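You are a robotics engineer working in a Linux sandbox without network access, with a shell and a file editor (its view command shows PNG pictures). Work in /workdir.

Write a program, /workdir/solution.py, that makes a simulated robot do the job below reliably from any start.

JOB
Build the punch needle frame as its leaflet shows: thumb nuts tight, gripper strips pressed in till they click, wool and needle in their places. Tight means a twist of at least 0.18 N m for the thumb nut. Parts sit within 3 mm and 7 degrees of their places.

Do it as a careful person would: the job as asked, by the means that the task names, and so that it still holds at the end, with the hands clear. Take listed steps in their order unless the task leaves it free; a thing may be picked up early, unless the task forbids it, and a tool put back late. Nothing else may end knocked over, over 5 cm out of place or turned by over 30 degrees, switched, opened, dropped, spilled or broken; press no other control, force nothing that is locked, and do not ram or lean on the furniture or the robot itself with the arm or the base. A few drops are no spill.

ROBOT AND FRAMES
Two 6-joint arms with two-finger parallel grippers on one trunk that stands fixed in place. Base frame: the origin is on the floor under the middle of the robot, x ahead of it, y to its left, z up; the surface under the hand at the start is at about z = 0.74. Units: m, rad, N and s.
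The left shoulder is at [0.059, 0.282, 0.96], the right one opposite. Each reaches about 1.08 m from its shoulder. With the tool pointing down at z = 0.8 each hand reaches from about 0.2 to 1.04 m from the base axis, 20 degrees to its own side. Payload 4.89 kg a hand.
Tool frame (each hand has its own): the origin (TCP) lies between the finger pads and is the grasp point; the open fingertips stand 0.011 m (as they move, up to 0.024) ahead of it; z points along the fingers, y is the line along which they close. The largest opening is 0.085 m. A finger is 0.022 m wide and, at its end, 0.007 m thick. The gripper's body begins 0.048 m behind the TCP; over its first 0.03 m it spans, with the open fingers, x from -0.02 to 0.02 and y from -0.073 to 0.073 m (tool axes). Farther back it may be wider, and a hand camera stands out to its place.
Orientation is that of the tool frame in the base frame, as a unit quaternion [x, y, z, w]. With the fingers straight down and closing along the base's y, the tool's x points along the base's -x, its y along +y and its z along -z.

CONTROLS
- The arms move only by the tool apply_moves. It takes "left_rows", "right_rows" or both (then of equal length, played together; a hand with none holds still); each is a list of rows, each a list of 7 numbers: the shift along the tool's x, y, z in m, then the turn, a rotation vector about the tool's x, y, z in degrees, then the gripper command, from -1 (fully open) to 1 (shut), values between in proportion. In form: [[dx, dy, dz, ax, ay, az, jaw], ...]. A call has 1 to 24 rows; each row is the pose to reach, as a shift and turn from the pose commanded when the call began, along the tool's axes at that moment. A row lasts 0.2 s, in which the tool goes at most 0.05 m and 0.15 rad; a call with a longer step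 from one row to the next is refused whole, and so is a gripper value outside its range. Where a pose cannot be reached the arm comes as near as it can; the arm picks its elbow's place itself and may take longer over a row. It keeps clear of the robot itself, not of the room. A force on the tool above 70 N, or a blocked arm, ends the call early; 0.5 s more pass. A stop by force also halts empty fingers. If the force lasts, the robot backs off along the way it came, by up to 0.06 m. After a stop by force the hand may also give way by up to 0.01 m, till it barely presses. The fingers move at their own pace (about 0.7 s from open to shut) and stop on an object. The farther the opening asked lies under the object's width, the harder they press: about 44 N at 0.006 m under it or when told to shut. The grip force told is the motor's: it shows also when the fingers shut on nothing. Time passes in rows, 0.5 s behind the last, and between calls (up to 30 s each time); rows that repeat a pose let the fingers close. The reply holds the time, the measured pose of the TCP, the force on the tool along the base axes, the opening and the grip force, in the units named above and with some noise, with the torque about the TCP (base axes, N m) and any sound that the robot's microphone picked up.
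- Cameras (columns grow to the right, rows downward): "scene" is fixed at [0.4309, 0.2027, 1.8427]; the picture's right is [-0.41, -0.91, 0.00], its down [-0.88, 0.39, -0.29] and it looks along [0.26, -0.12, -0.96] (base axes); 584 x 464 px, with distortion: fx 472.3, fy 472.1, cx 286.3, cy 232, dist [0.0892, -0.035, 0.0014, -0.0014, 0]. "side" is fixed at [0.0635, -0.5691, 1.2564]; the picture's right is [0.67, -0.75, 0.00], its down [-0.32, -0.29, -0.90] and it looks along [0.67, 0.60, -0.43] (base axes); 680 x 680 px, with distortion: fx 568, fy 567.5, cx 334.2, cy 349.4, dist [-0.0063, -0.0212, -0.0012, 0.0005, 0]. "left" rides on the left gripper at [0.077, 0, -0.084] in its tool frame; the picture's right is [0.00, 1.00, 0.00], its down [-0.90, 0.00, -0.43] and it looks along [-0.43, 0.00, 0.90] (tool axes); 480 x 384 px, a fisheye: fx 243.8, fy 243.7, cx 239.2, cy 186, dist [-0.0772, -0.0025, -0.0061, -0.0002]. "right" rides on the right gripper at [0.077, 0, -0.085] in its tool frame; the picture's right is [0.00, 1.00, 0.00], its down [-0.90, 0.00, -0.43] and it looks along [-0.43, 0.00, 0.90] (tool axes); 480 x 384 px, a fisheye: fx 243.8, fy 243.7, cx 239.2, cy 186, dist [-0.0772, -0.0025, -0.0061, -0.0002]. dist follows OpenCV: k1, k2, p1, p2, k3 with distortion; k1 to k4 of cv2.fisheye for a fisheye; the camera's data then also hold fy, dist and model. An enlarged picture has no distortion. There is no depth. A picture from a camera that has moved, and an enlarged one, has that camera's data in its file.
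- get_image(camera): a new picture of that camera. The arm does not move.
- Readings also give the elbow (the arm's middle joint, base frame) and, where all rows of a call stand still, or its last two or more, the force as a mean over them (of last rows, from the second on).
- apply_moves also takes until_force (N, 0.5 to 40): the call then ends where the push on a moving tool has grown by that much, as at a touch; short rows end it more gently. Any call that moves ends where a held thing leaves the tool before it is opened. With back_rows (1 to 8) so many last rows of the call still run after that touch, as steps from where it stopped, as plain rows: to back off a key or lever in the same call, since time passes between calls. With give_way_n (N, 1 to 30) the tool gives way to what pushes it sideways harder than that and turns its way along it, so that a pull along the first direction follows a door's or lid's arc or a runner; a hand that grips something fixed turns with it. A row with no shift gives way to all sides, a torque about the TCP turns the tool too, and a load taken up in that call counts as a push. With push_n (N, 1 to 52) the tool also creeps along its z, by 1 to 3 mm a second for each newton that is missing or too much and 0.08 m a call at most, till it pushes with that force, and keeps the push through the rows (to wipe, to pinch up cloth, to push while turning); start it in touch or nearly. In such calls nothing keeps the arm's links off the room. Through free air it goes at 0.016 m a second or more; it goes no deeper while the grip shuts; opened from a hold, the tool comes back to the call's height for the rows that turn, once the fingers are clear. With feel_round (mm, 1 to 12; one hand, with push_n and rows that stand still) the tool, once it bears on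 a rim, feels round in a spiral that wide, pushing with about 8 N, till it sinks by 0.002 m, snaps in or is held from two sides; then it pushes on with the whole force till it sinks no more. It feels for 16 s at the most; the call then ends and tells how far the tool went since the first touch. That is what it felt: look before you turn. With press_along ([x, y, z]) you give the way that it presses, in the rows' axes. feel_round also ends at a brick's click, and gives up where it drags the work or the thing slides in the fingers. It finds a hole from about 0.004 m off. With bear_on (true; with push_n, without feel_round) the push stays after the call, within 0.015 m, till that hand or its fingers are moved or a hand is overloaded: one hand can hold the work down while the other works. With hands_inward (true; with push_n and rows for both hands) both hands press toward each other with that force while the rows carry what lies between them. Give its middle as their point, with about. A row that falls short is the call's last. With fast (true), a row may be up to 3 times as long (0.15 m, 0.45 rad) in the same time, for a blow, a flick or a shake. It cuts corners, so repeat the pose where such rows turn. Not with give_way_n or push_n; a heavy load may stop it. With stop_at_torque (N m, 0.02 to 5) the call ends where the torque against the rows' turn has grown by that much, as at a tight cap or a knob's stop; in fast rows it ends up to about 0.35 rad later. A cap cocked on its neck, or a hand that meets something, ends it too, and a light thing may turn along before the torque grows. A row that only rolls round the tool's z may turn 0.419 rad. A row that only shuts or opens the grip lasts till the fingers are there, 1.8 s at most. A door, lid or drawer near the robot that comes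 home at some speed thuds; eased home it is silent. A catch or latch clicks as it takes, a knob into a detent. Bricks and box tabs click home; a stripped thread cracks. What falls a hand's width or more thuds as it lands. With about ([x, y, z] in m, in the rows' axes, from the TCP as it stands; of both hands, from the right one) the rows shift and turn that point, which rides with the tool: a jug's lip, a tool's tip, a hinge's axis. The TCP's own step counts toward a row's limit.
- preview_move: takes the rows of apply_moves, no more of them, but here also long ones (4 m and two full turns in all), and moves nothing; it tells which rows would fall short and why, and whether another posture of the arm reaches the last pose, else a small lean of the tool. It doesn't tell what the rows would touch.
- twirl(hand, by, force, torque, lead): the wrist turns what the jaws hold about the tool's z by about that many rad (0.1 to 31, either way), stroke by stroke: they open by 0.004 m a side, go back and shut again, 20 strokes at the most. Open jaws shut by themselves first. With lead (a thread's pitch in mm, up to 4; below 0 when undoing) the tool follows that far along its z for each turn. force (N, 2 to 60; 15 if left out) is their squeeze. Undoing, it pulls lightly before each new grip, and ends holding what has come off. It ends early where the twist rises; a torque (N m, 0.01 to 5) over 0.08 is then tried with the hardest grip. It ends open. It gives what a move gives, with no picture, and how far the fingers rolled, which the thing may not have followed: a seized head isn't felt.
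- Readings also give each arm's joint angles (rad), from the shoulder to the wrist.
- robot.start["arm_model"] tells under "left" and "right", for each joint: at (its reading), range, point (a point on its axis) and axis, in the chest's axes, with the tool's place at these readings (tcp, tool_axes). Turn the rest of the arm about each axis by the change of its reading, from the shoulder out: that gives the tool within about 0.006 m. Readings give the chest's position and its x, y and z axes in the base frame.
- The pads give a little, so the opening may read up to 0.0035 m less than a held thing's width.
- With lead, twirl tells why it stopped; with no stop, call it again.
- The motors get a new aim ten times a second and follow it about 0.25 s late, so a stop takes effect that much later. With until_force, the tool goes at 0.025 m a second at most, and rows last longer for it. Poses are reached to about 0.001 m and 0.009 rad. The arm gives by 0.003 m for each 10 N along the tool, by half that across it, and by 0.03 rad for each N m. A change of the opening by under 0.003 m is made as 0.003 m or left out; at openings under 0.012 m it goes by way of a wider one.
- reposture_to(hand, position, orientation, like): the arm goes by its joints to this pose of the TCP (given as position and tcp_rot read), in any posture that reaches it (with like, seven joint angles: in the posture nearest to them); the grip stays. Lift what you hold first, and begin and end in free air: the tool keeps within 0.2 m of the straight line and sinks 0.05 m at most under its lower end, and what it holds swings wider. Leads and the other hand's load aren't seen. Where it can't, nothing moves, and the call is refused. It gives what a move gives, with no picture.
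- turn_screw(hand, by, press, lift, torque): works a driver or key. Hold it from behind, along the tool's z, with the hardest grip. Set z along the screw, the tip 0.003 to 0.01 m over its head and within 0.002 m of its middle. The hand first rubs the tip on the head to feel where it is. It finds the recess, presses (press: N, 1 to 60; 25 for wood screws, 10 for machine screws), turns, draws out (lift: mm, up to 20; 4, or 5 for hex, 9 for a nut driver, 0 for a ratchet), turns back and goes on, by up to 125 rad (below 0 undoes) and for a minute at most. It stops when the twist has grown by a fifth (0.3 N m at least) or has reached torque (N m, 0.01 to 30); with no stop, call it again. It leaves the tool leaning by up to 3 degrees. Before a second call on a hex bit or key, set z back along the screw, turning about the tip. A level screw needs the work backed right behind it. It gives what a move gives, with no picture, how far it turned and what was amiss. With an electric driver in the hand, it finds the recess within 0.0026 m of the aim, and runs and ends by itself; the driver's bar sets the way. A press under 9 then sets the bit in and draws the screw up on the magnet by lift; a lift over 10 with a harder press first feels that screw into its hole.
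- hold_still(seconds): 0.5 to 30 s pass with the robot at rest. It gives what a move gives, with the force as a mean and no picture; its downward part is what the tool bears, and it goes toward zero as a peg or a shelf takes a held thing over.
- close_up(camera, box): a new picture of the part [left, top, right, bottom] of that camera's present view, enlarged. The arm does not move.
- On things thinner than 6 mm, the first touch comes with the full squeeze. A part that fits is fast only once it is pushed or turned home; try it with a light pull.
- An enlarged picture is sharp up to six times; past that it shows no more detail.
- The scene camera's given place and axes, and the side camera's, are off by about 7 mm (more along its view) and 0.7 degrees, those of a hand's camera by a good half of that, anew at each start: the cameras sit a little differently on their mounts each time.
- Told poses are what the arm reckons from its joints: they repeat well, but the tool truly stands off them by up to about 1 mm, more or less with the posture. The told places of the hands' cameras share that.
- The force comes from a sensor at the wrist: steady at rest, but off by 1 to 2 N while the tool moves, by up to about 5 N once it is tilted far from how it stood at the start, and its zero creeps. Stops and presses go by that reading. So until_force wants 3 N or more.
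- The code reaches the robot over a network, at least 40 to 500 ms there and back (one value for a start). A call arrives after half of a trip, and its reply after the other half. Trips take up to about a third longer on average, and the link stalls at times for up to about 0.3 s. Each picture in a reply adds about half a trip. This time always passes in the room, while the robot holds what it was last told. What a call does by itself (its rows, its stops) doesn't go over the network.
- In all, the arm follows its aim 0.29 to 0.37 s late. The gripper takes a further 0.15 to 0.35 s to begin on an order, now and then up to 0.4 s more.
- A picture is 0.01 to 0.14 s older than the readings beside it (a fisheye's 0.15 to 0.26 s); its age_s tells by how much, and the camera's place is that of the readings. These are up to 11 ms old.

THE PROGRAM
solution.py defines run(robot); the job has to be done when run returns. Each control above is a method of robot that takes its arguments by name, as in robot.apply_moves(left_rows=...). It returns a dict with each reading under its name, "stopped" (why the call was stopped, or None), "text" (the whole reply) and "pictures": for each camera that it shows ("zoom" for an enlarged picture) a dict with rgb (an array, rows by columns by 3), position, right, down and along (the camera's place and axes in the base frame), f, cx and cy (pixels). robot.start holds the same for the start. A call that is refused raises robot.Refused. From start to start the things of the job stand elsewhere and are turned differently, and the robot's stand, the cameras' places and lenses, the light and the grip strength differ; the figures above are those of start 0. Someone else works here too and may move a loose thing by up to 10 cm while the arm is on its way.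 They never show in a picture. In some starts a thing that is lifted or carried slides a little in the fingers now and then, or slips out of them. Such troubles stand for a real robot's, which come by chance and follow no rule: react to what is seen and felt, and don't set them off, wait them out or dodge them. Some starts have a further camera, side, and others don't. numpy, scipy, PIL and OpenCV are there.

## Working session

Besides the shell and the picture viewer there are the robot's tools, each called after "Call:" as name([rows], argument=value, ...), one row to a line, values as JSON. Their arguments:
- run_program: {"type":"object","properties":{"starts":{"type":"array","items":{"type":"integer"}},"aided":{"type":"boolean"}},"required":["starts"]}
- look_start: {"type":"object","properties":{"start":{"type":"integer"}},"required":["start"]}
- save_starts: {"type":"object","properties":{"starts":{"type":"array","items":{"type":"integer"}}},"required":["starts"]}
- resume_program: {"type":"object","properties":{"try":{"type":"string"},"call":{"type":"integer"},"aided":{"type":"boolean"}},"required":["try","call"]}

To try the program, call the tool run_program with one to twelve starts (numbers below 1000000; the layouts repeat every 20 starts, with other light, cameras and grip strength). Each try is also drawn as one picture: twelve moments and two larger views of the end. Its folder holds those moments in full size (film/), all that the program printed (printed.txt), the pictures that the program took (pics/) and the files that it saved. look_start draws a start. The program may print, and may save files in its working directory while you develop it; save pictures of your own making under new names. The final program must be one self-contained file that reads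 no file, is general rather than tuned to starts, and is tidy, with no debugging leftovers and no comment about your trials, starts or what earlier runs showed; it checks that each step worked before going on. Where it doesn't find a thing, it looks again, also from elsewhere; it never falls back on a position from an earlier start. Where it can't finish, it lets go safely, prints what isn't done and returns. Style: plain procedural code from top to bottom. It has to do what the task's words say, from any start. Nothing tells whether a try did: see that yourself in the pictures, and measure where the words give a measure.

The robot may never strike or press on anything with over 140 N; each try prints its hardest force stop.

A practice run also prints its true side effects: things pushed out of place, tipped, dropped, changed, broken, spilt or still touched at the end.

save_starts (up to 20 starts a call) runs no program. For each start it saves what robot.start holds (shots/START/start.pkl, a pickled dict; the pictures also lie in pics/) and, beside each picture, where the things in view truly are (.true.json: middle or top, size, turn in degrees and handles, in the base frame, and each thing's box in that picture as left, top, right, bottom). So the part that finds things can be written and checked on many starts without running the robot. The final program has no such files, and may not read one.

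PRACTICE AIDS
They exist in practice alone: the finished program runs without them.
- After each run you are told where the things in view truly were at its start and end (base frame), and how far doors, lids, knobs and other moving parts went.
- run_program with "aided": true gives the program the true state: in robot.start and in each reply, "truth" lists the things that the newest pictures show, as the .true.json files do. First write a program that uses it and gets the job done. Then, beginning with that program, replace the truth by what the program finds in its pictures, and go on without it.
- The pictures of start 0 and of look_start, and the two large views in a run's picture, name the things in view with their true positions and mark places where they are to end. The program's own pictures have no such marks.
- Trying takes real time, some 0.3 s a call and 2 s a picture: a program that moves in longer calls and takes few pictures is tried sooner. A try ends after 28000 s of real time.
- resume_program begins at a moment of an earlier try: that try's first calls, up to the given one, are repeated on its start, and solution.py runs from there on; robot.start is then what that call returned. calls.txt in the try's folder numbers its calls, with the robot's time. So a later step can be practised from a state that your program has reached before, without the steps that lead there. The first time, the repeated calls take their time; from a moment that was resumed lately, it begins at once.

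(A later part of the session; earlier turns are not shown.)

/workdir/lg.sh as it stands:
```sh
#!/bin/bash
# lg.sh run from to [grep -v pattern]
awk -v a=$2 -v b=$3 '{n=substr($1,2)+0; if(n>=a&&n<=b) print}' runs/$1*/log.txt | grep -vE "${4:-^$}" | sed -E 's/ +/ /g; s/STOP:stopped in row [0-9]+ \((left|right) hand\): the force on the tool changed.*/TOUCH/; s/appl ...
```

```bash
cd /workdir; sed -n 330,570p src/p4_job.py
```

```text
    check_trays()
    for hand in HANDS:
        if held_by(hand):
            with suppress(Setback):
                set_down(hand, held_by(hand))


PITCH = 0.001
FLAT = np.pi / 6  # from one flat of a nut to the next
TWIST = 0.3  # N m; a nut counts as tight from 0.18 on


def swing(hand, nut, to_sink):
    """How far back and how far on (clockwise from above) the hand can swing about a nut's axis."""
    packed, balls = obstacles(nut), gripper_balls(nut["width"] + 0.008)
    ends = []
    for way in (-1, 1):
        angles = way * np.arange(37) * np.pi / 36
        poses = np.array([shifted(turned(aim[hand], -a * UP, middle_of(nut)), -to_sink * UP) for a in angles])
        spare, roll, _, joints = posture(hand, poses)
        free = (spare > 0) & (np.abs(np.diff(roll, prepend=roll[0])) < 1) & (arm_clearance(packed, joints) > 0.01)
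        free &= [clearance(packed, T, balls, 0.001) > 0 for T in poses]
        ends.append(angles[max(np.argmin(np.r_[free, False]) - 1, 0)])
    return ends


def load_on(hand, point):
    """The upward force on a hand, and the torque about the upright through a point."""
    force, torque = readings[hand + "_contact_force"], readings[hand + "_wrist_torque"]
    return np.array([force[2], torque[2] + np.cross(tool[hand][:3, 3] - point, force)[2]])


def tighten(hand, nut):
    """Turns a held nut down its stud stroke by stroke, at last step by step until the twist is well over what is asked.
    The hand follows the nut down, but keeps its fingertips off the rail, where they would rub."""
    start, axis, seat = aim[hand], middle_of(nut), named("base")[0]["pose"] @ nut["ideal"]
    fingertips = put(start, gripper_balls(nut["width"])[:, :3])[:, 2].min() - 0.0008
    to_sink = min(max(nut["pose"][2, 3], seat[2, 3]), fingertips - 0.003) - seat[2, 3]
    back, on = swing(hand, nut, to_sink)
    nut["hand"], angle, turns, snug = None, 0.0, 0.0, False

    def at(a):
        return shifted(turned(start, -a * UP, axis), -min(turns * PITCH, to_sink) * UP)

    while turns < 12 and on - back > FLAT:
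        flats = int((angle - max(back, min(on, np.pi / 2) - np.pi)) / FLAT + 1e-6)
        jaws[hand] = nut["width"] + 0.008
        follow(hand, [aim[hand]] + [at(a) for a in np.linspace(angle, angle - flats * FLAT, 4 * flats + 1)])
        angle, idle = angle - flats * FLAT, load_on(hand, axis)
        jaws[hand] = nut["width"] - 0.007
        if snug:
            for angle in np.arange(angle, min(on, angle + 1), 0.07):
                follow(hand, [at(angle)])
                push, twist = load_on(hand, axis) - idle
                if twist > TWIST and push < 8 and holds(hand, nut):
                    nut["pose"] = shifted(nut["pose"], -to_sink * UP)
                    return
            turns, snug = turns + 0.15, False
            continue
        end = min(on, angle + np.pi)
        poses = [aim[hand]] + [at(a) for a in np.linspace(angle, end, int((end - angle) / 0.144) + 2)[1:]]
        stopped = steer(hand, poses, stop_at_torque=0.14)
        aim[hand], snug = tool[hand] if stopped else poses[-1], bool(stopped)
        swung = (1 - turn_of(aim[hand] @ inv(at(angle)))[2]) % (2 * np.pi) - 1
        angle, turns = angle + swung, turns + max(swung / (2 * np.pi), 0.1)
        if not holds(hand, nut) or stopped and "torque" not in stopped:
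            break
    let_go(hand, nut["width"] + 0.012, 0.04 * UP)
    raise Setback("the nut does not draw tight")


def click_in(strip):
    """Presses on a strip with the shut fingers, harder and harder, until it is heard to click."""
    for along in (0, 0.3, -0.3):
        way = not clicked(strip) and finger_on(strip, alongs=[along], asides=[0])
        if not way:
            continue
        hand, above = way[0], shifted(way[1], 0.022 * UP)
        set_jaws(hand, 0)
        travel(hand, above)
        trim(hand, above)
        sits = abs(feel(hand, -0.026 * UP) - 0.0055) < 0.0035
        for force in (22, 36, 50):
            if sits and not clicked(strip):
                press(hand, force, 2)
        follow(hand, slide(aim[hand], shifted(aim[hand], 0.03 * UP), 0.01))
        if not sits:
            break
    if not clicked(strip):
        raise Setback(f"the {strip['name']} does not click in")


# ---------------------------------------------------------------- the job

# The leaflet's steps, each with its parts and their poses on the base; within a step the order is free.
STEPS = [[("spindle", flat(0.135, 0.06, -0.019))] + [("leg", flat(x, y, -0.018)) for x, y in np.array(CORNERS) / 1000],
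         [("long rail", flat(-0.032, y, 0.0745)) for y in (0.085, -0.085)],
         [("short rail", flat(x, 0, 0.0745, np.pi / 2)) for x in (0.083, -0.147)],
         [("nut", flat(x, y, 0.0945)) for x, y in np.array(CORNERS) / 1000],
         [("long strip", flat(-0.032, y, 0.0885)) for y in (0.085, -0.085)]
         + [("short strip", flat(x, 0, 0.0885, np.pi / 2)) for x in (-0.147, 0.083)]
         + [("wool", flat(0.135, 0.06, 0)), ("needle", flat(0.135, -0.06, -0.014))]]
TRIES = 10


def find_again(part, goal):
    """Looks for a lost part where it came from or was to go, if it was lost there, and else nearby."""
    for T in (part["origin"], goal):
        if part["hand"] and norm((T - part["pose"])[:2, 3]) < 0.02 and examine(add(part["name"], T)):
            return things[-1]
    return hunt(part["name"], middle_of(part), False)


def choose(name, goal):
    """Finds and measures a loose part for the goal: one that was lost or is under way, else the nearest
    that gave least trouble."""
    def rank(thing):
        distance = norm(middle_of(thing)[:2] - goal[:2, 3])
        return distance > 0.01, thing["trouble"], distance

    while lost:
        part = lost.pop()
        found = find_again(part, goal)
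        if found and part["stray"] and norm(middle_of(found) - middle_of(part)) < 0.01:
            found["trouble"] = part["trouble"]
        elif found and found["name"] == name:
            return found
    for thing in sorted([t for t in named(name) if t["seat"] is None], key=rank):
        thing["trouble"] += 1
        in_doubt = thing["stray"] and thing["trouble"] == 2
        found = in_doubt and hunt(name, middle_of(thing), True) or examine(thing)
        if not found:
            check_trays()
            found = hunt(name, middle_of(thing), False)
        if found:
            return found
    found = hunt(name, goal[:3, 3], True) or examine(add(name, goal))
    if not found:
        raise Setback(f"no {name} was found")
    return found


def bring_nearer(thing, way):
    """Takes a thing that cannot go straight to its place to a resting place, or else slides it."""
    thing["ideal"] = None
    if way:
        hand, opening, _ = carry(thing, way)
        let_go(hand, opening, 0.04 * UP)
    else:
        make_room(thing)
    thing["trouble"] = -1


def advance(name, ideal):
    """Brings one such part a step nearer to its place on the base; True once it is there."""
    goal = goal_of(name, ideal)
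    thing = choose(name, goal)
    off, high, askew = misplacement(thing, ideal)
    hand, opening, felt, thing["ideal"] = nearer_hand(goal[:3, 3]), None, False, ideal
    if (off > 0.004 or high > PROUD.get(name, 0) + 0.002 or askew > 0.1) and not (clicked(thing) and off < 0.01):
        way = plan(thing, goal)
        if not way or way["goal"] is not goal:
            bring_nearer(thing, way)
            return False
        hand, opening, felt = carry(thing, way)
    elif name == "nut":
        way = route(thing, thing["pose"], 0)
        if not way:
            raise Setback("there is no way to turn the nut")
        take_hold(thing, way)
        hand, opening = way["hand"], way["opening"]
    if name == "nut":
        tighten(hand, thing)
    if opening:
        let_go(hand, opening, (0.07 if name == "wool" else 0.04) * UP)
    thing["ideal"] = min(twins(thing, ideal), key=lambda T: apart(named("base")[0]["pose"] @ T, thing["pose"])[1])
    if "strip" in name:
        click_in(thing)
    else:
        confirm(hand, thing, felt)
    count_in(thing)
    return True


def missing(parts):
    """Those of the parts that are not mounted yet."""
    return [(name, ideal) for name, ideal in parts
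            if not any(t["seat"] is not None and apart(t["ideal"], ideal)[0] < 0.003 for t in named(name))]


def do_step(parts):
    """Mounts the parts of a step, coming back later to one that gives trouble."""
    queue = [(name, ideal, 1) for name, ideal in missing(parts)]
    while queue:
        name, ideal, tries = queue.pop(0)
        try:
            if advance(name, ideal):
                continue
            turn = 0
        except (Setback, ValueError) as setback:
            print(f"Setback: {setback}.")
            regroup()
            turn = len(queue) if tries > 2 else 0
        if tries < TRIES:
            queue.insert(turn, (name, ideal, tries + 1))


def prepare(robot):
    """Clears the view, and finds the base, the trays and the parts."""
    link.update(robot=robot, cameras=robot.start["pictures"])
    note(robot.start)
    for hand in HANDS:
        aim[hand], jaws[hand] = tool[hand], readings[hand + "_opening"]
    for hand in HANDS:
        park(hand)
        set_jaws(hand, 0.02)
    survey(find_base())


def run(robot):
    """Builds the frame step by step, and tells what is left undone."""
    try:
        prepare(robot)
        for parts in STEPS:
            do_step(parts)
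            if missing(parts):
                break
    except Setback as setback:
        print(f"Giving up: {setback}.")
    for hand in HANDS:
        with suppress(Setback):
            park(hand)
    left = [name for parts in STEPS for name, _ in missing(parts)]
    print("Not mounted: " + ", ".join(left) + "." if left else "The frame is built.")
```

```bash
cd /workdir; cat src/p1_arm.py; cat dev/h.py; cat dev/mk.py
```

```text
# ---------------------------------------------------------------- the arms

HANDS = {"left": 1, "right": -1}
OTHER = {"left": "right", "right": "left"}
DOWN = pose(turn=(0, np.pi, 0))
COMPASS = np.arange(8) * np.pi / 4
LEANS = [(0, 0, 0)] + [(size * np.cos(a), size * np.sin(a), 0) for size in (0.2, 0.4, 0.6) for a in COMPASS]
WIDEST = 0.085
GIVE = 0.0003  # how far the arm yields to each newton

link, readings = {}, {}  # the robot and its cameras' data; its latest readings
tool, aim, jaws = {}, {}, {}  # for each hand: the measured pose, the commanded pose and the commanded opening
clicks = []  # where the hands were when a click was heard


def note(reply):
    """Takes in the readings of a reply; held things move with their hands."""
    readings.update(reply)
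    for hand in HANDS:
        turn = Rotation.from_quat(readings[hand + "_tcp_rot"]).as_rotvec()
        tool[hand] = pose(readings[hand + "_position"], turn)
        if "snap" in str(reply.get("heard")):
            clicks.append(tool[hand][:3, 3])
    for thing in things:
        if thing["hand"]:
            thing["pose"] = tool[thing["hand"]] @ thing["grip"]
    return reply


def clicked(thing):
    """Whether it is a strip, and a click has been heard while a hand worked there."""
    return "strip" in thing["name"] and any(norm(click - middle_of(thing)) < 0.075 for click in clicks)


def call(control, **arguments):
    """Works one of the robot's controls."""
    try:
        return note(getattr(link["robot"], control)(**arguments))
    except link["robot"].Refused as refusal:
        raise Setback(f"{control} was refused: {refusal}")


def posture(hand, poses):
    """For tool poses: the reach to spare, the last joint's angle, the arm's heading, and points
    along wrist and forearm. The spare reach is negative where a joint would near its limit."""
    side, z = HANDS[hand], poses[:, :3, 2]
    shoulder = np.array([0.06, 0.42 * side, 0.96])
    wrist = poses[:, :3, 3] - 0.242 * z
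    out = wrist - shoulder
    radius = norm(out[:, :2], axis=1)
    heading = np.arctan2(out[:, 1], out[:, 0]) + side * np.arcsin(0.1336 / np.maximum(radius, 0.14))
    across = np.c_[-np.sin(heading), np.cos(heading), 0 * heading]
    ahead = unit(np.cross(z, across))
    knuckle = wrist - 0.0997 * ahead
    forearm = knuckle + 0.1336 * side * across
    stretch = norm(forearm - shoulder, axis=1)
    roll = np.arctan2(-(poses[:, :3, 0] * np.cross(z, ahead)).sum(1), -(poses[:, :3, 0] * ahead).sum(1))
    sound = ((np.abs(roll) < 2.95) & (np.abs((z * across).sum(1)) < 0.93) & (stretch > 0.27)
             & (radius > 0.25) & (np.abs(heading) < 1.7) & (ahead[:, 2] > -0.9))
    joints = np.stack([wrist + 0.08 * z, wrist, knuckle, forearm], 1)
    return np.where(sound, 0.8155 - stretch, -1), roll, heading, joints


def fingertip(opening):
    """How far the fingertips stand ahead of the TCP."""
    return 0.011 + 0.935 * (np.sqrt(0.05715 ** 2 - (opening / 2 - 0.0049) ** 2) - 0.043)


def gripper(opening):
    """The gripper's blocks in the tool frame: fingertips, fingers, knuckles, then palm, body and camera."""
    gap, tip = opening * 500, fingertip(opening) * 1000
    pairs = [(22, 7, tip - 6, tip, gap + 3.5), (22, 13, tip - 40, tip - 6, gap + 6.5),
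             (39, 30, tip - 58, tip - 38, gap + 16), (39, 50, -90, tip - 58, 40 + gap / 5)]
    return np.array([box(*pair[:4], y=side * pair[4]) for pair in pairs for side in (-1, 1)]
                    + [box(40, 50, -70, -48), box(60, 75, -100, -62), rod(80, -170, -100),
                       box(34, 30, -115, -75, 83), box(50, 40, -125, -105, 50), box(24, 40, -120, -75, -48)])


@lru_cache
def balls_at(opening):
    spacings = [0.005] * 2 + [0.008] * 2 + [0.018] * 4 + [0.008] + [0.024] * 5
    radii = [0.0008] * 2 + [0.0025] * 2 + [0.009] * 4 + [0.004] + [0.012] * 5
    shells = map(shell, gripper(opening), spacings, radii)
    return np.vstack([np.c_[points, np.full(len(points), radius)] for points, radius in zip(shells, radii)])


def gripper_balls(opening):
    """The gripper as balls in the tool frame: rows of x, y, z and radius."""
    return balls_at(round(opening * 2000) / 2000)


def clearance(packed, T, balls, enough):
    """The least gap between balls that ride at pose T and the blocks, up to enough."""
    points, least = put(T, balls[:, :3]), enough
    middle = points.mean(0)
    packed = near(packed, middle, (norm(points - middle, axis=1) + balls[:, 3]).max() + enough)
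    if len(packed[0]):
        least = min(least, (distances(packed, points) - balls[:, 3]).min())
    return least


def arm_clearance(packed, joints):
    """For each posture: the gap between the arm and the blocks."""
    return distances(packed, joints.reshape(-1, 3)).min(0).reshape(len(joints), -1).min(1) - 0.06


def hand_balls(hand):
    """The hand as it is now, with what it holds."""
    balls, load = gripper_balls(readings[hand + "_opening"]), held_by(hand)
    if load:
        points = put(load["grip"], load["kind"]["hull"])
        balls = np.vstack([balls, np.c_[points, np.full(len(points), 0.002)]])
    return balls


def slide(start, end, step):
    """Poses along a straight line and the shortest turn."""
    turn, shift = turn_of(end @ inv(start)), end[:3, 3] - start[:3, 3]
    count = int(max(norm(shift) / step, norm(turn) / 0.1)) + 1
    return [shifted(turned(start, turn * k / count, start[:3, 3]), shift * k / count) for k in range(1, count + 1)]


def glide(hand, start, end, step):
    """Poses along a straight line, turning the way round that keeps the wrist within its range."""
    _, roll, heading, _ = posture(hand, np.array([start, end]))
    ends = []
    for T in (start, end):
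        lean = unit(np.cross(-UP, T[:3, 2])) * np.arccos(np.clip(-T[2, 2], -1, 1))
        level = pose(turn=-lean) @ T @ DOWN
        ends.append(np.r_[T[:3, 3], lean, np.arctan2(level[1, 0], level[0, 0])])
    change = ends[1] - ends[0]
    change[6] += 2 * np.pi * round((np.diff(heading - roll)[0] - change[6]) / (2 * np.pi))
    count = int(max(norm(change[:3]) / step, (norm(change[3:6]) + abs(change[6])) / 0.135)) + 1
    steps = [ends[0] + change * k / count for k in range(1, count + 1)]
    return [pose(s[:3], s[3:6]) @ flat(0, 0, 0, s[6]) @ DOWN for s in steps]


def rows(hand, poses):
    """The rows of apply_moves that lead through the poses."""
    steps = inv(aim[hand]) @ np.array(poses)
    jaw = np.full(len(steps), np.clip(1 - 2 * jaws[hand] / WIDEST, -1, 1))
    return {hand + "_rows": np.c_[steps[:, :3, 3], np.degrees(turn_of(steps)), jaw].tolist()}


def apart(a, b):
    """The distance and the angle between two poses."""
    return norm(a[:3, 3] - b[:3, 3]), norm(turn_of(a @ inv(b)))


def holds(hand, thing):
    return readings[hand + "_opening"] > thing["width"] - 0.0055 and readings[hand + "_grip_force"] > 3


def steer(hand, poses, **options):
    """Sends the hand through the poses and checks its load; returns why it was stopped, if it was."""
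    stopped, load = call("apply_moves", **rows(hand, poses), **options)["stopped"], held_by(hand)
    if load and not holds(hand, load):
        aim[hand] = tool[hand]
        lose(load)
        raise Setback(f"the {load['name']} has slipped out")
    return stopped


def follow(hand, poses):
    """Moves through free air and comes to rest."""
    poses = list(poses) + [poses[-1]]
    for first in range(0, len(poses), 22):
        stretch = poses[first:first + 22]
        stopped = steer(hand, stretch)
        aim[hand] = stretch[-1]
        off, askew = apart(aim[hand], tool[hand])
        if stopped or (off > 0.0015 or askew > 0.015) and norm(readings[hand + "_contact_force"]) < 4:
            aim[hand] = tool[hand]
        if stopped or off > 0.015 or askew > 0.1:
            raise Setback(f"the {hand} hand did not get through: {stopped or 'it fell short'}")


def feel(hand, shift, force=5.0, step=0.005):
    """Moves in a straight line until something is touched; returns the length that was left."""
    start, way = aim[hand], unit(shift)
    poses = slide(start, shifted(start, shift), max(step, norm(shift) / 23))
    if not steer(hand, poses, until_force=force):
        aim[hand] = poses[-1]
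        return 0.0
    gone = (tool[hand] - start)[:3, 3] @ way
    aim[hand] = shifted(start, gone * way)
    return max(norm(shift) - gone, 1e-4)


def rise(hand, height):
    """Lifts the hand by feel; False if something holds it down."""
    return feel(hand, height * UP, 8) == 0


def press(hand, force, seconds, shift=(0, 0, 0), **options):
    """Presses straight down with that force, moving by shift meanwhile, then eases off."""
    shares = np.clip(np.linspace(-0.4, 1, round(seconds * 5)), 0, 1)
    poses = [shifted(aim[hand], share * np.array(shift)) for share in shares]
    stopped = steer(hand, poses, push_n=force, press_along=(-aim[hand][2, :3]).tolist(), **options)
    bearing = shifted(aim[hand], (tool[hand] - aim[hand])[:3, 3])
    aim[hand] = bearing
    if not stopped:
        aim[hand] = shifted(bearing, -GIVE * readings[hand + "_contact_force"][2] * UP)
        follow(hand, [bearing])


def set_jaws(hand, opening):
    """Opens or shuts the fingers; returns the opening that they reach."""
    jaws[hand] = opening
    if call("apply_moves", **rows(hand, [aim[hand]] * 2))["stopped"]:
        aim[hand] = tool[hand]
    return readings[hand + "_opening"]


def ways_to(hand, goal):
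    """Ways to the goal that rise, cross and sink again: the lowest first."""
    start, step = aim[hand], 0.022 if held_by(hand) else 0.04
    shoulder = np.array([0.06, 0.42 * HANDS[hand], 0.96])
    for height in np.arange(min(start[2, 3], goal[2, 3]), 1.25, 0.02):
        for inward in (0, 0.03, 0.08):
            tops = []
            for T in (start, goal):
                rise = max(height - T[2, 3], 0)
                back = unit((shoulder - T[:3, 3]) * [1, 1, 0]) * min(inward, rise)
                tops.append(shifted(T, rise * UP + back))
            yield slide(start, tops[0], 0.75 * step), glide(hand, *tops, step), slide(tops[1], goal, 0.75 * step)


def hand_bodies(hand):
    """The hand and what it holds, as blocks with their poses."""
    loads = [(t["kind"]["solids"], t["pose"]) for t in things if t["hand"] == hand]
    return [(gripper(readings[hand + "_opening"]), tool[hand])] + loads


def travel(hand, goal, alone=True):
    """Takes the hand, with its load, to the goal by a way that is clear and within reach."""
    if alone:
        park(OTHER[hand])
    packed, balls = obstacles(more=hand_bodies(OTHER[hand])), hand_balls(hand)
    at_ends = [clearance(packed, T, balls, 0.012) - 0.002 for T in (aim[hand], goal)]
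    for up, across, down in ways_to(hand, goal):
        way = np.array([aim[hand], *up, *across, *down])
        spare, roll, _, joints = posture(hand, way)
        if spare.min() < min(spare[0], 0) or np.abs(np.diff(roll)).max() > 1:
            continue
        if arm_clearance(packed, joints).min() < 0:
            continue
        stages = (([up[-1], *across], 0.012), ([aim[hand], *up], at_ends[0]), ([across[-1], *down], at_ends[1]))
        if all(clearance(packed, T, balls, needed) >= needed for poses, needed in stages
               for a, b in zip(poses, poses[1:]) for T in slide(a, b, 0.014)):
            moving = [b for a, b in zip(way, way[1:]) if sum(apart(a, b)) > 1e-6]
            return follow(hand, moving or [goal])
    raise Setback(f"the {hand} hand has no clear way")


def park(hand):
    """Takes a hand out of the way, to its own side."""
    resting = flat(0.38, 0.56 * HANDS[hand], 1.1) @ DOWN
    if apart(aim[hand], resting)[0] > 0.02:
        travel(hand, resting, alone=False)




# ======== development harness ========
import pickle,time,base64,zlib,sys,builtins,traceback
np.set_printoptions(precision=1,suppress=True,linewidth=200)
LOGF=open('log.txt','w'); N=[0]; PICS=[]; T0=time.time()
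def log(*a): builtins.print('[%d]'%N[0],*a,file=LOGF,flush=True)
def print(*a):
    log(*a)
    if not str(a[0]).startswith(' '): builtins.print('[%d]'%N[0],*a)
_call=call
def call(control,**a):
    N[0]+=1
    r=_call(control,**a)
    h=a.get('hand') or ('left' if 'left_rows' in a else 'right')
    opts={k:v for k,v in a.items() if 'rows' not in k and k not in('box','camera','press_along')}
    if control!='close_up':
        skip=('left_','right_','chest','clock','left ','right ')
        extra=[l for l in r['text'].split('\n') if l.strip() and (not l.startswith(skip)) and 'allow' not in l and 'stops so far' not in l]
        if opts or r['stopped'] or extra or VERBOSE or norm(r[h+'_contact_force'])>8:
            log('     .',control,h,opts,'p',tool[h][:3,3]*1e3,'F',r[h+'_contact_force'],'M',r[h+'_wrist_torque'],'w %.1f g %.0f'%(1e3*r[h+'_opening'],r[h+'_grip_force']),'STOP:'+r['stopped'][:150] if r['stopped'] else '',' / '.join(extra)[:400])
    return r
VERBOSE=False
_snap=snap
def snap(*a,**k):
    p=_snap(*a,**k); q={k:v for k,v in p.items() if k not in('smooth','maps','rgb','free')}
    q.update(n=N[0],jpg=cv2.imencode('.png',p['rgb'])[1],free=cv2.imencode('.png',p['free'])[1],tool=tool[p['hand']].copy(),by=sys._getframe(1).f_code.co_name+'<'+sys._getframe(2).f_code.co_name,things=state_things(),fits=[],mount=mount[p['hand']].copy(),wood=dict(wood))
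    p['rec']=q; PICS.append(q); return p
def state_things(): return [{k:v for k,v in t.items() if k!='kind'} for t in things]
def logged(f):
    def g(pictures,thing,*a,**k):
        b=thing['pose']; fr=sys._getframe(1); who=fr.f_code.co_name; s=f(pictures,thing,*a,**k)
        if who=='measure': who=fr.f_back.f_code.co_name
        if who not in('spot','survey','settle','<listcomp>') and not (who in ('reconsider','relocate') and f.__name__=='refit'):
            fr=tool[thing['hand']] if thing.get('hand') else np.eye(4); m=thing['kind']['middle']
            log('    fit',who,thing['name'],'%.2f'%s,'d',fr[:3,:3].T@(put(thing['pose'],m)-put(b,m))*1e3,np.round(fr[:3,:3].T@turn_of(thing['pose']@inv(b))*1e3).astype(int),'at',thing['pose'][:3,3]*1e3,np.round(thing.get('ripples',[]),1) if who=='examine' and 'ripples' in thing else '')
            for p in pictures:
                if 'rec' in p: p['rec']['fits'].append((thing['name'],thing['pose'].copy(),float(s)))
        return s
    return g
refit=logged(refit); settle=logged(settle)
def _init(self,m): Exception.__init__(self,m); log('    !',m)
Setback.__init__=_init
_trim=trim
def trim(hand,target,about=None):
    e=lambda:(tool[hand]@inv(target)); ab=target[:3,3] if about is None else about
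    b=((put(e(),ab)-ab)*1e3,turn_of(e())*1e3); _trim(hand,target,about); log('    trim',*b,'->',(put(e(),ab)-ab)*1e3,turn_of(e())*1e3)
_plan=plan
def plan(thing,goal):
    t=time.time(); w=_plan(thing,goal)
    if w: T=w['twin']@w['grasp']; log('  plan',thing['name'],w['hand'],'pass' if w['second'] else '','' if w['goal'] is goal else 'relay','cost %.2f lean %d open %.0f'%(w['cost'],np.degrees(np.arccos(-T[2,2].clip(-1,1)))+.5,w['opening']*1e3),'grasp',w['grasp'][:3,3]*1e3,'%.0fs'%(time.time()-t))
    return w
_close_on=close_on
def close_on(hand,thing,*a):
    try: _close_on(hand,thing,*a)
    finally: log('    closed w %.1f g %.0f'%(readings[hand+'_opening']*1e3,readings[hand+'_grip_force']),readings[hand+'_contact_force'])
_tighten=tighten
def tighten(hand,nut):
    n=N[0]; _tighten(hand,nut); log('    tight',readings[hand+'_wrist_torque'],readings[hand+'_contact_force'],'calls',N[0]-n)
def checkpoint(i):
    cams={h:{k:(v if k!='rgb' else v[:,:,:0]) for k,v in link['cameras'][h].items()} for h in HANDS}
    pickle.dump(dict(i=i,n=N[0],things=state_things(),mount=mount,wood=wood,aim=aim,jaws=jaws,cameras=cams,clicks=clicks,readings={k:v for k,v in readings.items() if k not in('pictures','truth','arm_model')}),open('ck%02d.pkl'%i,'wb')); log('CHECKPOINT',i,'%.0fs'%(time.time()-T0))
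def restore(robot,blob):
    S=pickle.loads(zlib.decompress(base64.b64decode(blob))); link.update(robot=robot,cameras=S['cameras']); N[0]=S['n']
    things[:]=[dict({'stray':False,'ideal':None,'trouble':0,'origin':t['pose']},**t,kind=KINDS[t['name']]) for t in S['things']]
    for d,k in((mount,'mount'),(wood,'wood'),(aim,'aim'),(jaws,'jaws'),(readings,'readings')): d.update(S[k])
    clicks[:]=S.get('clicks',[]); note(robot.start); return S['i']
RESUME=None; LAST=99
def run(robot):
    try:
        first=0
        if RESUME: first=restore(robot,RESUME)
        else:
            prepare(robot)
            for h in HANDS: log(h,mount[h][:3,3]*1e3,turn_of(mount[h])*1e3)
            log('survey',[(t['name'],round(float(t["quality"]),2)) for t in things if "quality" in t])
        seats=[p for S in STEPS for p in S]
        global advance
        _adv=advance; done=[first]
        def advance(name,ideal):
            if fresh[0]: checkpoint(done[0]); fresh[0]=False
            log('==',done[0],name); ok=_adv(name,ideal)
            if ok: done[0]+=1; fresh[0]=True
            return ok
        fresh=[True]
        for S in STEPS:
            todo=missing(S)[:max(0,LAST+1-done[0])]
            do_step(todo)
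            if missing(todo): print('LEFT',[n for n,_ in missing(todo)]); break
        checkpoint(99); print('DONE',done[0],'%.0fs'%(time.time()-T0))
        for h in HANDS: park(h)
    except Setback as e: print('GAVE UP',e)
    except Exception: log(traceback.format_exc()); raise
    finally: pickle.dump(PICS,open('pics.pkl','wb'))
_work_in=work_in
def work_in(hand,thing,goal):
    a=still_to_go(thing,goal); _work_in(hand,thing,goal); log('   lower',thing['name'],'%.1f -> %.1f'%(a*1e3,still_to_go(thing,goal)*1e3))
_tap_on=tap_on
def tap_on(hand,thing,goal,s):
    a=still_to_go(thing,goal); n=N[0]; o=(thing['pose']-goal)[:3,3]*1e3; _tap_on(hand,thing,goal,s); log('   tap %.1f -> %.1f taps %d'%(a*1e3,still_to_go(thing,goal)*1e3,(N[0]-n)//2),o,(thing['pose']-goal)[:3,3]*1e3)
_confirm0=confirm
def confirm(hand,thing,felt):
    try: _confirm0(hand,thing,felt)
    finally: log('   confirm',thing['name'],felt,np.array(misplacement(thing,thing['ideal']))*1e3)
_click_in=click_in
def click_in(strip):
    global VERBOSE
    VERBOSE=True
    try: _click_in(strip)
    finally: VERBOSE=False
#!/usr/bin/env python3
"""mk.py [last=N] [from=runs/dir:i] [extra.py]"""
import sys,base64,zlib,pickle,subprocess
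tail='';files=['dev/h.py']
for a in sys.argv[1:]:
    if a.startswith('last='): tail+='LAST=%s\n'%a[5:]
    elif a.startswith('from='):
        d,i=a[5:].split(':'); b=open('/workdir/%s/ck%02d.pkl'%(d,int(i)),'rb').read(); print('call',pickle.loads(b)['n']); tail+='RESUME=%r\n'%base64.b64encode(zlib.compress(b)).decode()
    else: files.append(a)
open('/tmp/tail.py','w').write(tail); subprocess.run(['/workdir/build.sh',*files,'/tmp/tail.py'])
```

```bash
cd /workdir; ls -la runs/029_start132 | head -30; df -h /workdir | tail -1; cat dev/show.py; cat dev/t45.py; W=170 ./lg.sh runs/029_start132 30 130 | head -90
```

```text
total 1720
drwxr-xr-x   2 agent agent    4096 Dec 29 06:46 .
drwxr-xr-x 117 agent agent    4096 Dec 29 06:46 ..
-rw-r--r--   1 agent agent   18244 Jan  1  1970 calls.txt
-rw-r--r--   1 agent agent    9152 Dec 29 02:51 ck00.pkl
-rw-r--r--   1 agent agent   14582 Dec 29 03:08 ck01.pkl
-rw-r--r--   1 agent agent   15379 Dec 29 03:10 ck02.pkl
-rw-r--r--   1 agent agent   16020 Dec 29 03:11 ck03.pkl
-rw-r--r--   1 agent agent   16739 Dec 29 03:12 ck04.pkl
-rw-r--r--   1 agent agent   17625 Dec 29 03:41 ck99.pkl
-rw-r--r--   1 agent agent 1477317 Jan  1  1970 film.png
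-rw-r--r--   1 agent agent   36094 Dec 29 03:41 log.txt
-rw-r--r--   1 agent agent     534 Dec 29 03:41 printed.txt
-rw-r--r--   1 agent agent  106717 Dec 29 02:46 solution.py
/dev/vda        252G  2.3G   79G   3% /
#!/usr/bin/env python3
"""show.py run n1 n2 ... : pictures of these calls with the best (green) and first (magenta) fits; -r raw; -a all things"""
import sys,glob,pickle; sys.path.insert(0,'/workdir/dev')
from core import *
import core
def pics(run): return pickle.load(open(glob.glob('/workdir/runs/%s*/pics.pkl'%run)[0],'rb'))
def revive(q):
    p=dict(q); p['rgb']=cv2.imdecode(q['jpg'],1); p['free']=cv2.imdecode(q['free'],0); p['maps']={}; p['smooth']=cv2.GaussianBlur(p['rgb'].astype(np.float32),(0,0),0.7)
    mount[p['hand']]=q['mount']; things[:]=[dict(t,kind=KINDS[t['name']]) for t in q['things']]; tool[p['hand']]=q['tool']
    if 'wood' in q: wood.update(q['wood'])
    return p
def over(im,p,name,T,col,s):
    S=inv(eye_of(p))@T; e=outline(KINDS[name],inv(S)[:3,3]); at=pixels(p,put(S,e[:,:3]))
    for x,y in at:
        if abs(x)<2000 and abs(y)<2000: cv2.circle(im,(int((x+.5)*s),int((y+.5)*s)),1,col,-1)
def sheet(ims,cols,f='/tmp/s.png'):
    h=max(i.shape[0] for i in ims); w=max(i.shape[1] for i in ims); ims=[cv2.copyMakeBorder(i,0,h-i.shape[0],0,w-i.shape[1],0) for i in ims]
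    while len(ims)%cols: ims.append(0*ims[0])
    cv2.imwrite(f,np.vstack([np.hstack(ims[i:i+cols]) for i in range(0,len(ims),cols)])[:,:,::-1])
if __name__=='__main__':
    P=pics(sys.argv[1]); ims=[]; ns=[int(a) for a in sys.argv[2:] if a.isdigit()]; s=1 if len(ns)>2 else 1.4
    for n in ns:
        q=min(P,key=lambda q:abs(q['n']-n)); p=revive(q); im=cv2.resize(p['rgb'],None,fx=s,fy=s)
        if '-a' in sys.argv:
            for t in things: over(im,p,t['name'],t['pose'],(0,255,255),s)
        if '-r' not in sys.argv:
            for name in {f[0] for f in q['fits']}-({'base'} if '-b' not in sys.argv else set()):
                F=[f for f in q['fits'] if f[0]==name]; over(im,p,name,max(F,key=lambda f:f[2])[1],(0,255,0),s)
        cv2.putText(im,'%d %s %s'%(q['n'],q['by'],' '.join('%.2f'%f[2] for f in q['fits'][:3])),(4,16),0,0.5,(255,255,0),1); ims.append(im)
    sheet(ims,min(3,len(ims)) if len(ims)!=4 else 2)
def ck(run,i):
    S=pickle.load(open(glob.glob('/workdir/runs/%s*/ck%02d.pkl'%(run,i))[0],'rb')); things[:]=[dict(t,kind=KINDS[t['name']]) for t in S['things']]
    for d,k in((mount,'mount'),(wood,'wood'),(aim,'aim'),(jaws,'jaws'),(readings,'readings')): d.update(S[k])
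    tool.update(aim); return S
import sys,time; sys.path.insert(0,'/workdir/dev')
from show import *
ims=[]; P=pics('028_start114'); name='short rail'
for n in (322,328,335,342,350,357):
    q=[q for q in P if q['n']==n][0]; p=revive(q); im=p['rgb'].copy()
    E=eye_of(p); d=E[:3,:3]@np.r_[(240-p['centre'])/p['f'],1]; pt=E[:3,3]+d*(TABLE-E[2,3])/d[2]
    t=time.time(); G=guesses(p,name,pt,0.19,True); print([(round(float(s),2),round(float(T[2,0]),1),round(float(T[2,2]),1)) for s,T in G],'%.0fs'%(time.time()-t))
    t=time.time(); th=spot([(p,pt,0.19)],name,True)
    if th: over(im,p,name,th['pose'],(0,255,0),1)
    print(n,th and (round(quality(p,[th]),2),middle_of(th).round(4),th['pose'][2,:3].round(2)),'%.0fs'%(time.time()-t))
    cv2.putText(im,'%d'%(q['n']),(4,16),0,0.6,(255,255,0),2); ims.append(im)
sheet(ims,3)awk: fatal: cannot open file `runs/runs/029_start132*/log.txt' for reading: No such file or directory
```

```bash
cd /workdir; W=190 ./lg.sh 029_start132 0 200 | head -150; cat lg.sh
```

```text
[31] left [ 2.3 0.1 -7.8] [ 4.4 -2.8 -0.9]
[31] right [ 1.2 0.9 -2.5] [5.2 1.6 3.5]
[31] survey []
[31] CHECKPOINT 0 289s
[31] == 0 spindle
[36] fit examine spindle 0.84 d [ 1.1 0.3 -1. ] [0 0 0] at [ 817.1 -100.1 748. ] 
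[36] plan spindle left cost 0.53 lean 15 open 22 grasp [ 3.2 0. 81.8] 11s
[40] fit take_hold spindle 0.92 d [ 0.4 0.8 -0.1] [0 0 0] at [817.5 -99.4 748.9] 
[41] trim [0.2 0.1 0. ] [ 1.2 -0.7 -0.8] -> [0.2 0.1 0. ] [ 1.2 -0.7 -0.8]
[42] . left {'until_force': 5.0} p [815. -97.7 830.6] F [0.0, -0.1, 0.4] M [0.01, 0.04, -0.02] w 20.5 g 0 
[43] closed w 9.9 g 24 [-0.1, -0.7, 0.2]
[44] . left {'until_force': 8} p [814.6 -98.2 880.9] F [-0.2, -0.3, -0.8] M [-0.01, -0.03, -0.01] w 9.9 g 24 
[45] fit check_grip spindle 0.79 d [-1. 1.2 -0. ] [-1 0 1] at [818.9 -99.2 799.4] 
[45] fit check_grip spindle 0.79 d [-1. 1.2 -0. ] [-1 0 1] at [818.9 -99.2 799.4] 
[46] . left {} p [850.9 32. 870. ] F [-0.7, -1.0, 0.2] M [0.14, -0.09, 0.04] w 2.0 g 0 STOP:stopped in row 7 (left hand): the held thing left the tool; the commanded pose is now the measured
[46] ! the spindle has slipped out
[46] Setback: the spindle has slipped out.
[47] . left {'until_force': 8} p [851. 32.4 909.9] F [-0.1, -0.4, -0.1] M [0.03, 0.0, -0.01] w 2.0 g 0 
[49] fit check_base base 1.00 d [-0. -0.2 -0.1] [ 0 0 -8] at [801.1 206.1 763.9] 
[52] fit relocate wide tray 0.99 d [ 0. -0. 0.5] [0 0 0] at [ 716.1 -113.9 741.4] 
[55] fit relocate narrow tray 0.98 d [ 0. -0. -0.2] [0 0 0] at [610.8 209.1 739.6] 
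[57] fit relocate wide tray 1.00 d [ 0. -0. 0.1] [0 0 0] at [728.8 531.3 740.3] 
[57] == 0 spindle
[60] ! the right hand cannot look there
[66] fit examine spindle 0.22 d [ 1.1 -1.8 1.2] [0 0 0] at [ 739.5 -229.3 760.6] 
[66] fit examine spindle 0.22 d [ 1.1 -1.8 1.3] [ 0 -2 -1] at [ 739.5 -229.3 760.6] 
[73] fit examine spindle 0.48 d [ 4.9 0.1 -0.7] [0 0 5] at [646.1 374.8 754.5] 
[73] fit examine spindle 0.57 d [-0.3 4.8 -0.8] [ 63 -17 -20] at [646.7 379.7 756.3] 
[80] fit examine spindle 0.29 d [-5.3 -1.2 -0.6] [ 0 0 -6] at [1003.8 -35.7 739.3] 
[80] fit examine spindle 0.29 d [-3.3 -1.2 0.3] [-10 -19 19] at [1006.6 -36.2 740.2] 
[87] fit examine spindle 0.36 d [-4.6 6.8 -0.8] [ 0 0 -27] at [645.7 40.9 758.7] 
[87] fit examine spindle 0.42 d [-4.6 6.6 0.6] [ 54 -49 -26] at [645.6 40.6 757.7] 
[94] fit examine spindle 0.23 d [-4.5 3. -1. ] [ 0 0 12] at [644.4 290.7 760.5] 
[94] fit examine spindle 0.50 d [-4.4 6. -7.9] [ -5 -31 14] at [644.7 293.6 753.8] 
[101] fit examine spindle 0.03 d [-0.5 2.7 0.1] [ 0 0 -2] at [1015.4 -53.5 743.5] 
[101] fit examine spindle 0.03 d [-0.4 1.7 0.3] [-1 -3 2] at [1015.5 -54.7 743.7] 
[108] fit examine spindle 0.05 d [-0.5 0.5 -0. ] [ 0 0 -2] at [653.4 132.5 809.4] 
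[108] fit examine spindle 0.04 d [-0.4 -0.5 -0.7] [ 4 0 -1] at [653.5 131.5 808.9] 
[108] fit reconsider spindle 0.60 d [-0. 0. 0.] [0 0 0] at [639.9 130.7 755. ] 
[108] fit reconsider spindle 0.60 d [ 0. 0. -0.] [ 0 -17 0] at [639.9 130.7 755. ] 
[112] fit examine spindle 0.62 d [-0. -0.2 0. ] [0 0 0] at [639.8 130.5 755.1] 
[112] fit examine spindle 0.65 d [ 4.7 -5. -0.1] [-23 -30 -4] at [644.7 125.5 754. ] 
[119] fit examine spindle 0.14 d [-0.4 -0.8 0.5] [ 0 0 -53] at [ 687.6 -228.6 753.5] 
[119] fit examine spindle 0.28 d [-4.2 -1.6 5.3] [ 49 -56 -59] at [ 684.1 -229. 755.9] 
[126] fit examine spindle 0.06 d [-1.1 -0.9 -0.6] [ 0 0 -8] at [580.4 92.9 748.9] 
[126] fit examine spindle 0.43 d [-0.9 -0.3 4.8] [ 7 -17 -9] at [580.5 93.5 754. ] 
[134] fit examine spindle 0.09 d [-7.7 0.1 -0.6] [ 0 0 -12] at [573.3 73.7 748.9] 
[134] fit examine spindle 0.28 d [-0.3 -1. 5.3] [ 6 0 -16] at [580.5 72.6 754.6] 
[140] fit examine spindle 0.30 d [-2.6 1.8 -1.9] [ 0 0 22] at [801.5 632.4 767.9] 
[140] fit examine spindle 0.36 d [-3.8 -6.5 2.1] [-21 28 16] at [800.3 623.9 770.7] 
[147] fit examine spindle 0.18 d [ 1.7 -2.8 -0.6] [ 0 0 -6] at [ 789.4 -225.8 777.5] 
[147] fit examine spindle 0.23 d [ -3.8 0.5 -10.6] [ 22 -39 14] at [ 784.4 -221.4 769.2] 
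[154] fit examine spindle 0.52 d [ 1.4 1.8 -0.4] [0 0 1] at [584.2 411.7 754.7] 
[154] fit examine spindle 0.54 d [ 0.3 -0.2 0.7] [-27 -38 0] at [584.5 411.6 753.9] 
[161] fit examine spindle 0.31 d [-0.2 0.4 0.1] [0 0 1] at [ 565.3 -224.3 749.6] 
[161] fit examine spindle 0.53 d [-0.1 -2.6 7.6] [-23 3 1] at [ 565.4 -227.4 757.3] 
[168] fit examine spindle 0.27 d [-7.1 -5.3 -0.2] [ 0 0 36] at [656.4 971.7 743.4] 
[168] fit examine spindle 0.30 d [-7.3 2.2 7.8] [-25 -17 23] at [656.7 979.2 750.3] 
[174] fit examine spindle 0.35 d [ 4.1 1.3 -0.9] [ 0 0 30] at [573.7 641.4 759.4] 
[174] fit examine spindle 0.76 d [ 0.6 6.4 -13. ] [ 37 -103 32] at [570. 646.4 742.9] 
[178] fit examine spindle 0.71 d [ 0.1 0.2 -0. ] [ 0 0 -1] at [570.1 646.7 742.9] 
[178] fit examine spindle 0.74 d [0.1 0. 0.1] [-66 -25 4] at [570.1 646.5 742. ] 
[185] fit examine spindle 0.32 d [-2. 2.1 -0.1] [0 0 0] at [1003. 28.2 740. ] 
[185] fit examine spindle 0.35 d [-4.9 1.9 5. ] [ 0 -4 0] at [1000.3 28.1 745. ] 
[193] fit examine spindle 0.27 d [2.2 5.6 1. ] [ 0 0 13] at [644.5 291.8 757.6] 
[193] fit examine spindle 0.49 d [ 2.5 7.8 -4.1] [-15 0 12] at [644.7 294.1 753.1] 
#!/bin/bash
# lg.sh run from to [grep -v pattern]
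awk -v a=$2 -v b=$3 '{n=substr($1,2)+0; if(n>=a&&n<=b) print}' runs/$1*/log.txt | grep -vE "${4:-^$}" | sed -E 's/ +/ /g; s/STOP:stopped in row [0-9]+ \((left|right) hand\): the force on the tool changed.*/TOUCH/; s/apply_moves //' | cut -c1-${W:-200}
```

```bash
cd /workdir; W=200 ./lg.sh 029_start108 225 345 | grep -v "fit " | head -100
```

```text
[227] confirm long rail True [0.6 0.2 1.7]
[227] CHECKPOINT 7 825s
[227] == 7 short rail
[231] plan short rail left cost 0.01 lean 0 open 42 grasp [-0. 0. 30.4] 1s
[237] trim [ 0.1 -0.1 -0.5] [-5.9 -1.1 5.5] -> [ 0.1 -0.2 0.5] [ 2.3 -1.6 -4.7]
[238] . left {'until_force': 5.0} p [777.3 302.6 776.5] F [-0.8, -0.3, 0.8] M [0.04, -0.11, 0.02] w 41.6 g 0 
[239] closed w 30.1 g 31 [-0.6, -0.6, 0.5]
[240] . left {'until_force': 8} p [777.2 302.5 826.1] F [-0.6, 0.1, -1.2] M [-0.01, -0.07, 0.0] w 30.1 g 31 
[248] trim [-0.5 0.1 -0.3] [ 2.1 -0.5 5.3] -> [-0.5 0.1 -0.1] [ 2.1 -0.5 -4.7]
[249] . left {'until_force': 5.0} p [794.3 -71.6 879.7] F [-0.3, 0.0, -0.3] M [0.04, -0.04, 0.02] w 30.1 g 31 TOUCH
[251] . left {'push_n': 10, 'feel_round': 3} p [793. -70. 869.2] F [-0.5, -0.9, 1.8] M [0.07, -0.02, -0.01] w 30.1 g 31 STOP:stopped in row 5 (left hand): it sank and bears again, or is held from two 
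[252] . left {'until_force': 5.0} p [793. -70. 869.2] F [-0.5, -0.7, 1.7] M [0.09, 0.02, -0.04] w 30.1 g 31 TOUCH
[253] lower short rail 10.8 -> 0.6
[259] confirm short rail True [1.4 0.1 3.8]
[259] CHECKPOINT 8 923s
[259] == 8 short rail
[263] plan short rail left cost 0.01 lean 0 open 42 grasp [-0. 0. 30.4] 0s
[269] trim [ 0.6 -0.5 0.5] [-2.4 1.6 -1.3] -> [ 0.3 -0.2 -0.6] [-2.4 1.6 -1.3]
[270] . left {'until_force': 5.0} p [755.3 356.9 776.4] F [0.1, -0.5, 0.4] M [0.07, 0.0, 0.01] w 42.5 g 0 
[271] closed w 30.1 g 35 [0.0, -0.5, 0.5]
[272] . left {'until_force': 8} p [755.2 356.5 788.5] F [-0.2, -0.8, 0.5] M [0.12, -0.01, 0.01] w 30.8 g 0 STOP:stopped in row 5 (left hand): the force on the tool passed its limit at 70 N (the readin
[272] ! the short rail has slipped out
[272] Setback: the short rail has slipped out.
[273] . left {'until_force': 8} p [755.2 356.8 908.8] F [-0.3, -0.4, -0.7] M [0.05, -0.05, -0.02] w 30.1 g 24 
[276] . left {} p [ 719.7 93.1 1090.6] F [0.1, -0.4, 0.4] M [0.06, 0.01, 0.0] w 23.2 g 0 STOP:stopped in row 3 (left hand): the held thing left the tool; the commanded pose is now the measured one hea
[276] ! the left hand did not get through: stopped in row 3 (left hand): the held thing left the tool; the commanded pose is now the measured one
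[282] == 8 short rail
[305] plan short rail right pass cost 2.16 lean 24 open 42 grasp [-56.1 0. -2.2] 2s
[310] trim [ 0.1 0.2 -0.3] [-0.5 -1. 4.3] -> [ 0.2 0.1 -0. ] [ 1. -0.4 -3.5]
[311] . right {'until_force': 5.0} p [735.6 -13.9 874.7] F [0.3, 0.2, -0.9] M [0.06, -0.04, 0.02] w 41.9 g 0 
[312] closed w 30.1 g 35 [0.8, 0.1, -0.9]
[313] . right {'until_force': 8} p [735.6 -13.7 924.7] F [0.8, 0.3, -2.2] M [0.07, 0.0, 0.01] w 30.1 g 35 
[314] ! the right hand has no clear way
[314] Setback: the right hand has no clear way.
[314] ! the right hand has no clear way
[314] ! the right hand has no clear way
[314] ! the right hand has no clear way
[314] ! the right hand has no clear way
[314] ! the right hand has no clear way
[314] ! the short rail cannot be put there as it is held
[314] ! the short rail cannot be put there as it is held
[314] ! the short rail cannot be put there as it is held
[314] ! the short rail cannot be put there as it is held
[314] ! the short rail cannot be put there as it is held
[314] ! the short rail cannot be put there as it is held
[314] ! the short rail cannot be put there as it is held
[314] ! the short rail cannot be put there as it is held
[314] ! the right hand has no clear way
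[314] ! the right hand has no clear way
[314] ! the right hand has no clear way
[314] ! the right hand has no clear way
[314] ! the right hand has no clear way
[314] ! the right hand has no clear way
[314] ! the right hand has no clear way
[314] ! the right hand has no clear way
[315] . right {'until_force': 5.0} p [736.1 -13.5 874.3] F [0.8, 0.4, -0.6] M [0.03, -0.12, -0.03] w 30.1 g 35 TOUCH
[317] == 8 short rail
[329] plan short rail right pass cost 2.17 lean 25 open 42 grasp [-56.1 0. -2.2] 2s
[334] trim [ 0. 0.9 -0.2] [ 2.9 -3.4 2.6] -> [ 0. -0.3 0.1] [ 2.9 -3.4 2.6]
[335] . right {'until_force': 5.0} p [736.4 -13.6 873.5] F [-0.3, 0.3, -0.8] M [0.04, -0.12, -0.02] w 42.5 g 0 
[336] closed w 30.1 g 35 [0.0, 0.5, -0.7]
[337] . right {'until_force': 8} p [736. -13.4 923.5] F [0.5, 0.1, -1.5] M [0.05, 0.0, 0.01] w 30.1 g 36 
[338] ! the right hand has no clear way
[338] Setback: the right hand has no clear way.
```

```bash
cd /workdir; awk '{n=substr($1,2)+0; if(n>=263&&n<=282) print}' runs/029_start108/log.txt | cut -c1-600; sed -n 270,280p runs/029_start108/calls.txt | cut -c1-250; cat runs/029_start108/printed.txt; grep -l "passed its limit" runs/*/log.txt
```

```text
[263]     fit examine short rail 0.92 d [0.5 0.4 0. ] [0 0 1] at [755.1 356.3 746. ] 
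[263]   plan short rail left   cost 0.01 lean 0 open 42 grasp [-0.   0.  30.4] 0s
[266]     fit take_hold short rail 0.92 d [ 0.1  0.2 -0. ] [ 0  0 -1] at [755.2 356.5 746. ] 
[269]     trim [ 0.6 -0.5  0.5] [-2.4  1.6 -1.3] -> [ 0.3 -0.2 -0.6] [-2.4  1.6 -1.3]
[270]      . apply_moves left {'until_force': 5.0} p [755.3 356.9 776.4] F [0.1, -0.5, 0.4] M [0.07, 0.0, 0.01] w 42.5 g 0  
[271]     closed w 30.1 g 35 [0.0, -0.5, 0.5]
[272]      . apply_moves left {'until_force': 8} p [755.2 356.5 788.5] F [-0.2, -0.8, 0.5] M [0.12, -0.01, 0.01] w 30.8 g 0 STOP:stopped in row 5 (left hand): the force on the tool passed its limit at 70 N (the readings are from after the stop); the commanded pose is now the mea stopped in row 5 (left hand): the force on the tool passed its limit at 70 N (the readings are from after the stop); the commanded pose is now the measured one
[272]     ! the short rail has slipped out
[272] Setback: the short rail has slipped out.
[273]      . apply_moves left {'until_force': 8} p [755.2 356.8 908.8] F [-0.3, -0.4, -0.7] M [0.05, -0.05, -0.02] w 30.1 g 24  
[275]     fit check_base base 0.69 d [0.1 0.6 1.2] [0 0 1] at [789.2  12.9 765.2] 
[276]      . apply_moves left {} p [ 719.7   93.1 1090.6] F [0.1, -0.4, 0.4] M [0.06, 0.01, 0.0] w 23.2 g 0 STOP:stopped in row 3 (left hand): the held thing left the tool; the commanded pose is now the measured one heard: thud / stopped in row 3 (left hand): the held thing left the tool; the commanded pose is now the measured one
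[276]     ! the left hand did not get through: stopped in row 3 (left hand): the held thing left the tool; the commanded pose is now the measured one
[279]     fit relocate narrow tray 1.00 d [ 0.   0.  -0.1] [0 0 0] at [609.5   9.4 739.8] 
[282]     fit relocate wide tray 1.00 d [0.  0.  0.4] [0 0 0] at [743.1 382.6 741.3] 
[282] == 8 short rail
270 481.8 s apply_moves
271 483.5 s apply_moves
272 484.9 s apply_moves
273 490.4 s apply_moves
274 493.4 s apply_moves
275 493.5 s close_up
276 495.2 s apply_moves
277 499.2 s apply_moves
278 503.3 s apply_moves
279 503.4 s close_up
280 508.4 s apply_moves
[272] Setback: the short rail has slipped out.
[314] Setback: the right hand has no clear way.
[338] Setback: the right hand has no clear way.
[835] Setback: the short strip has slipped out.
[958] DONE 19 4265s
runs/017_start27/log.txt
runs/021_start70/log.txt
runs/029_start108/log.txt
```

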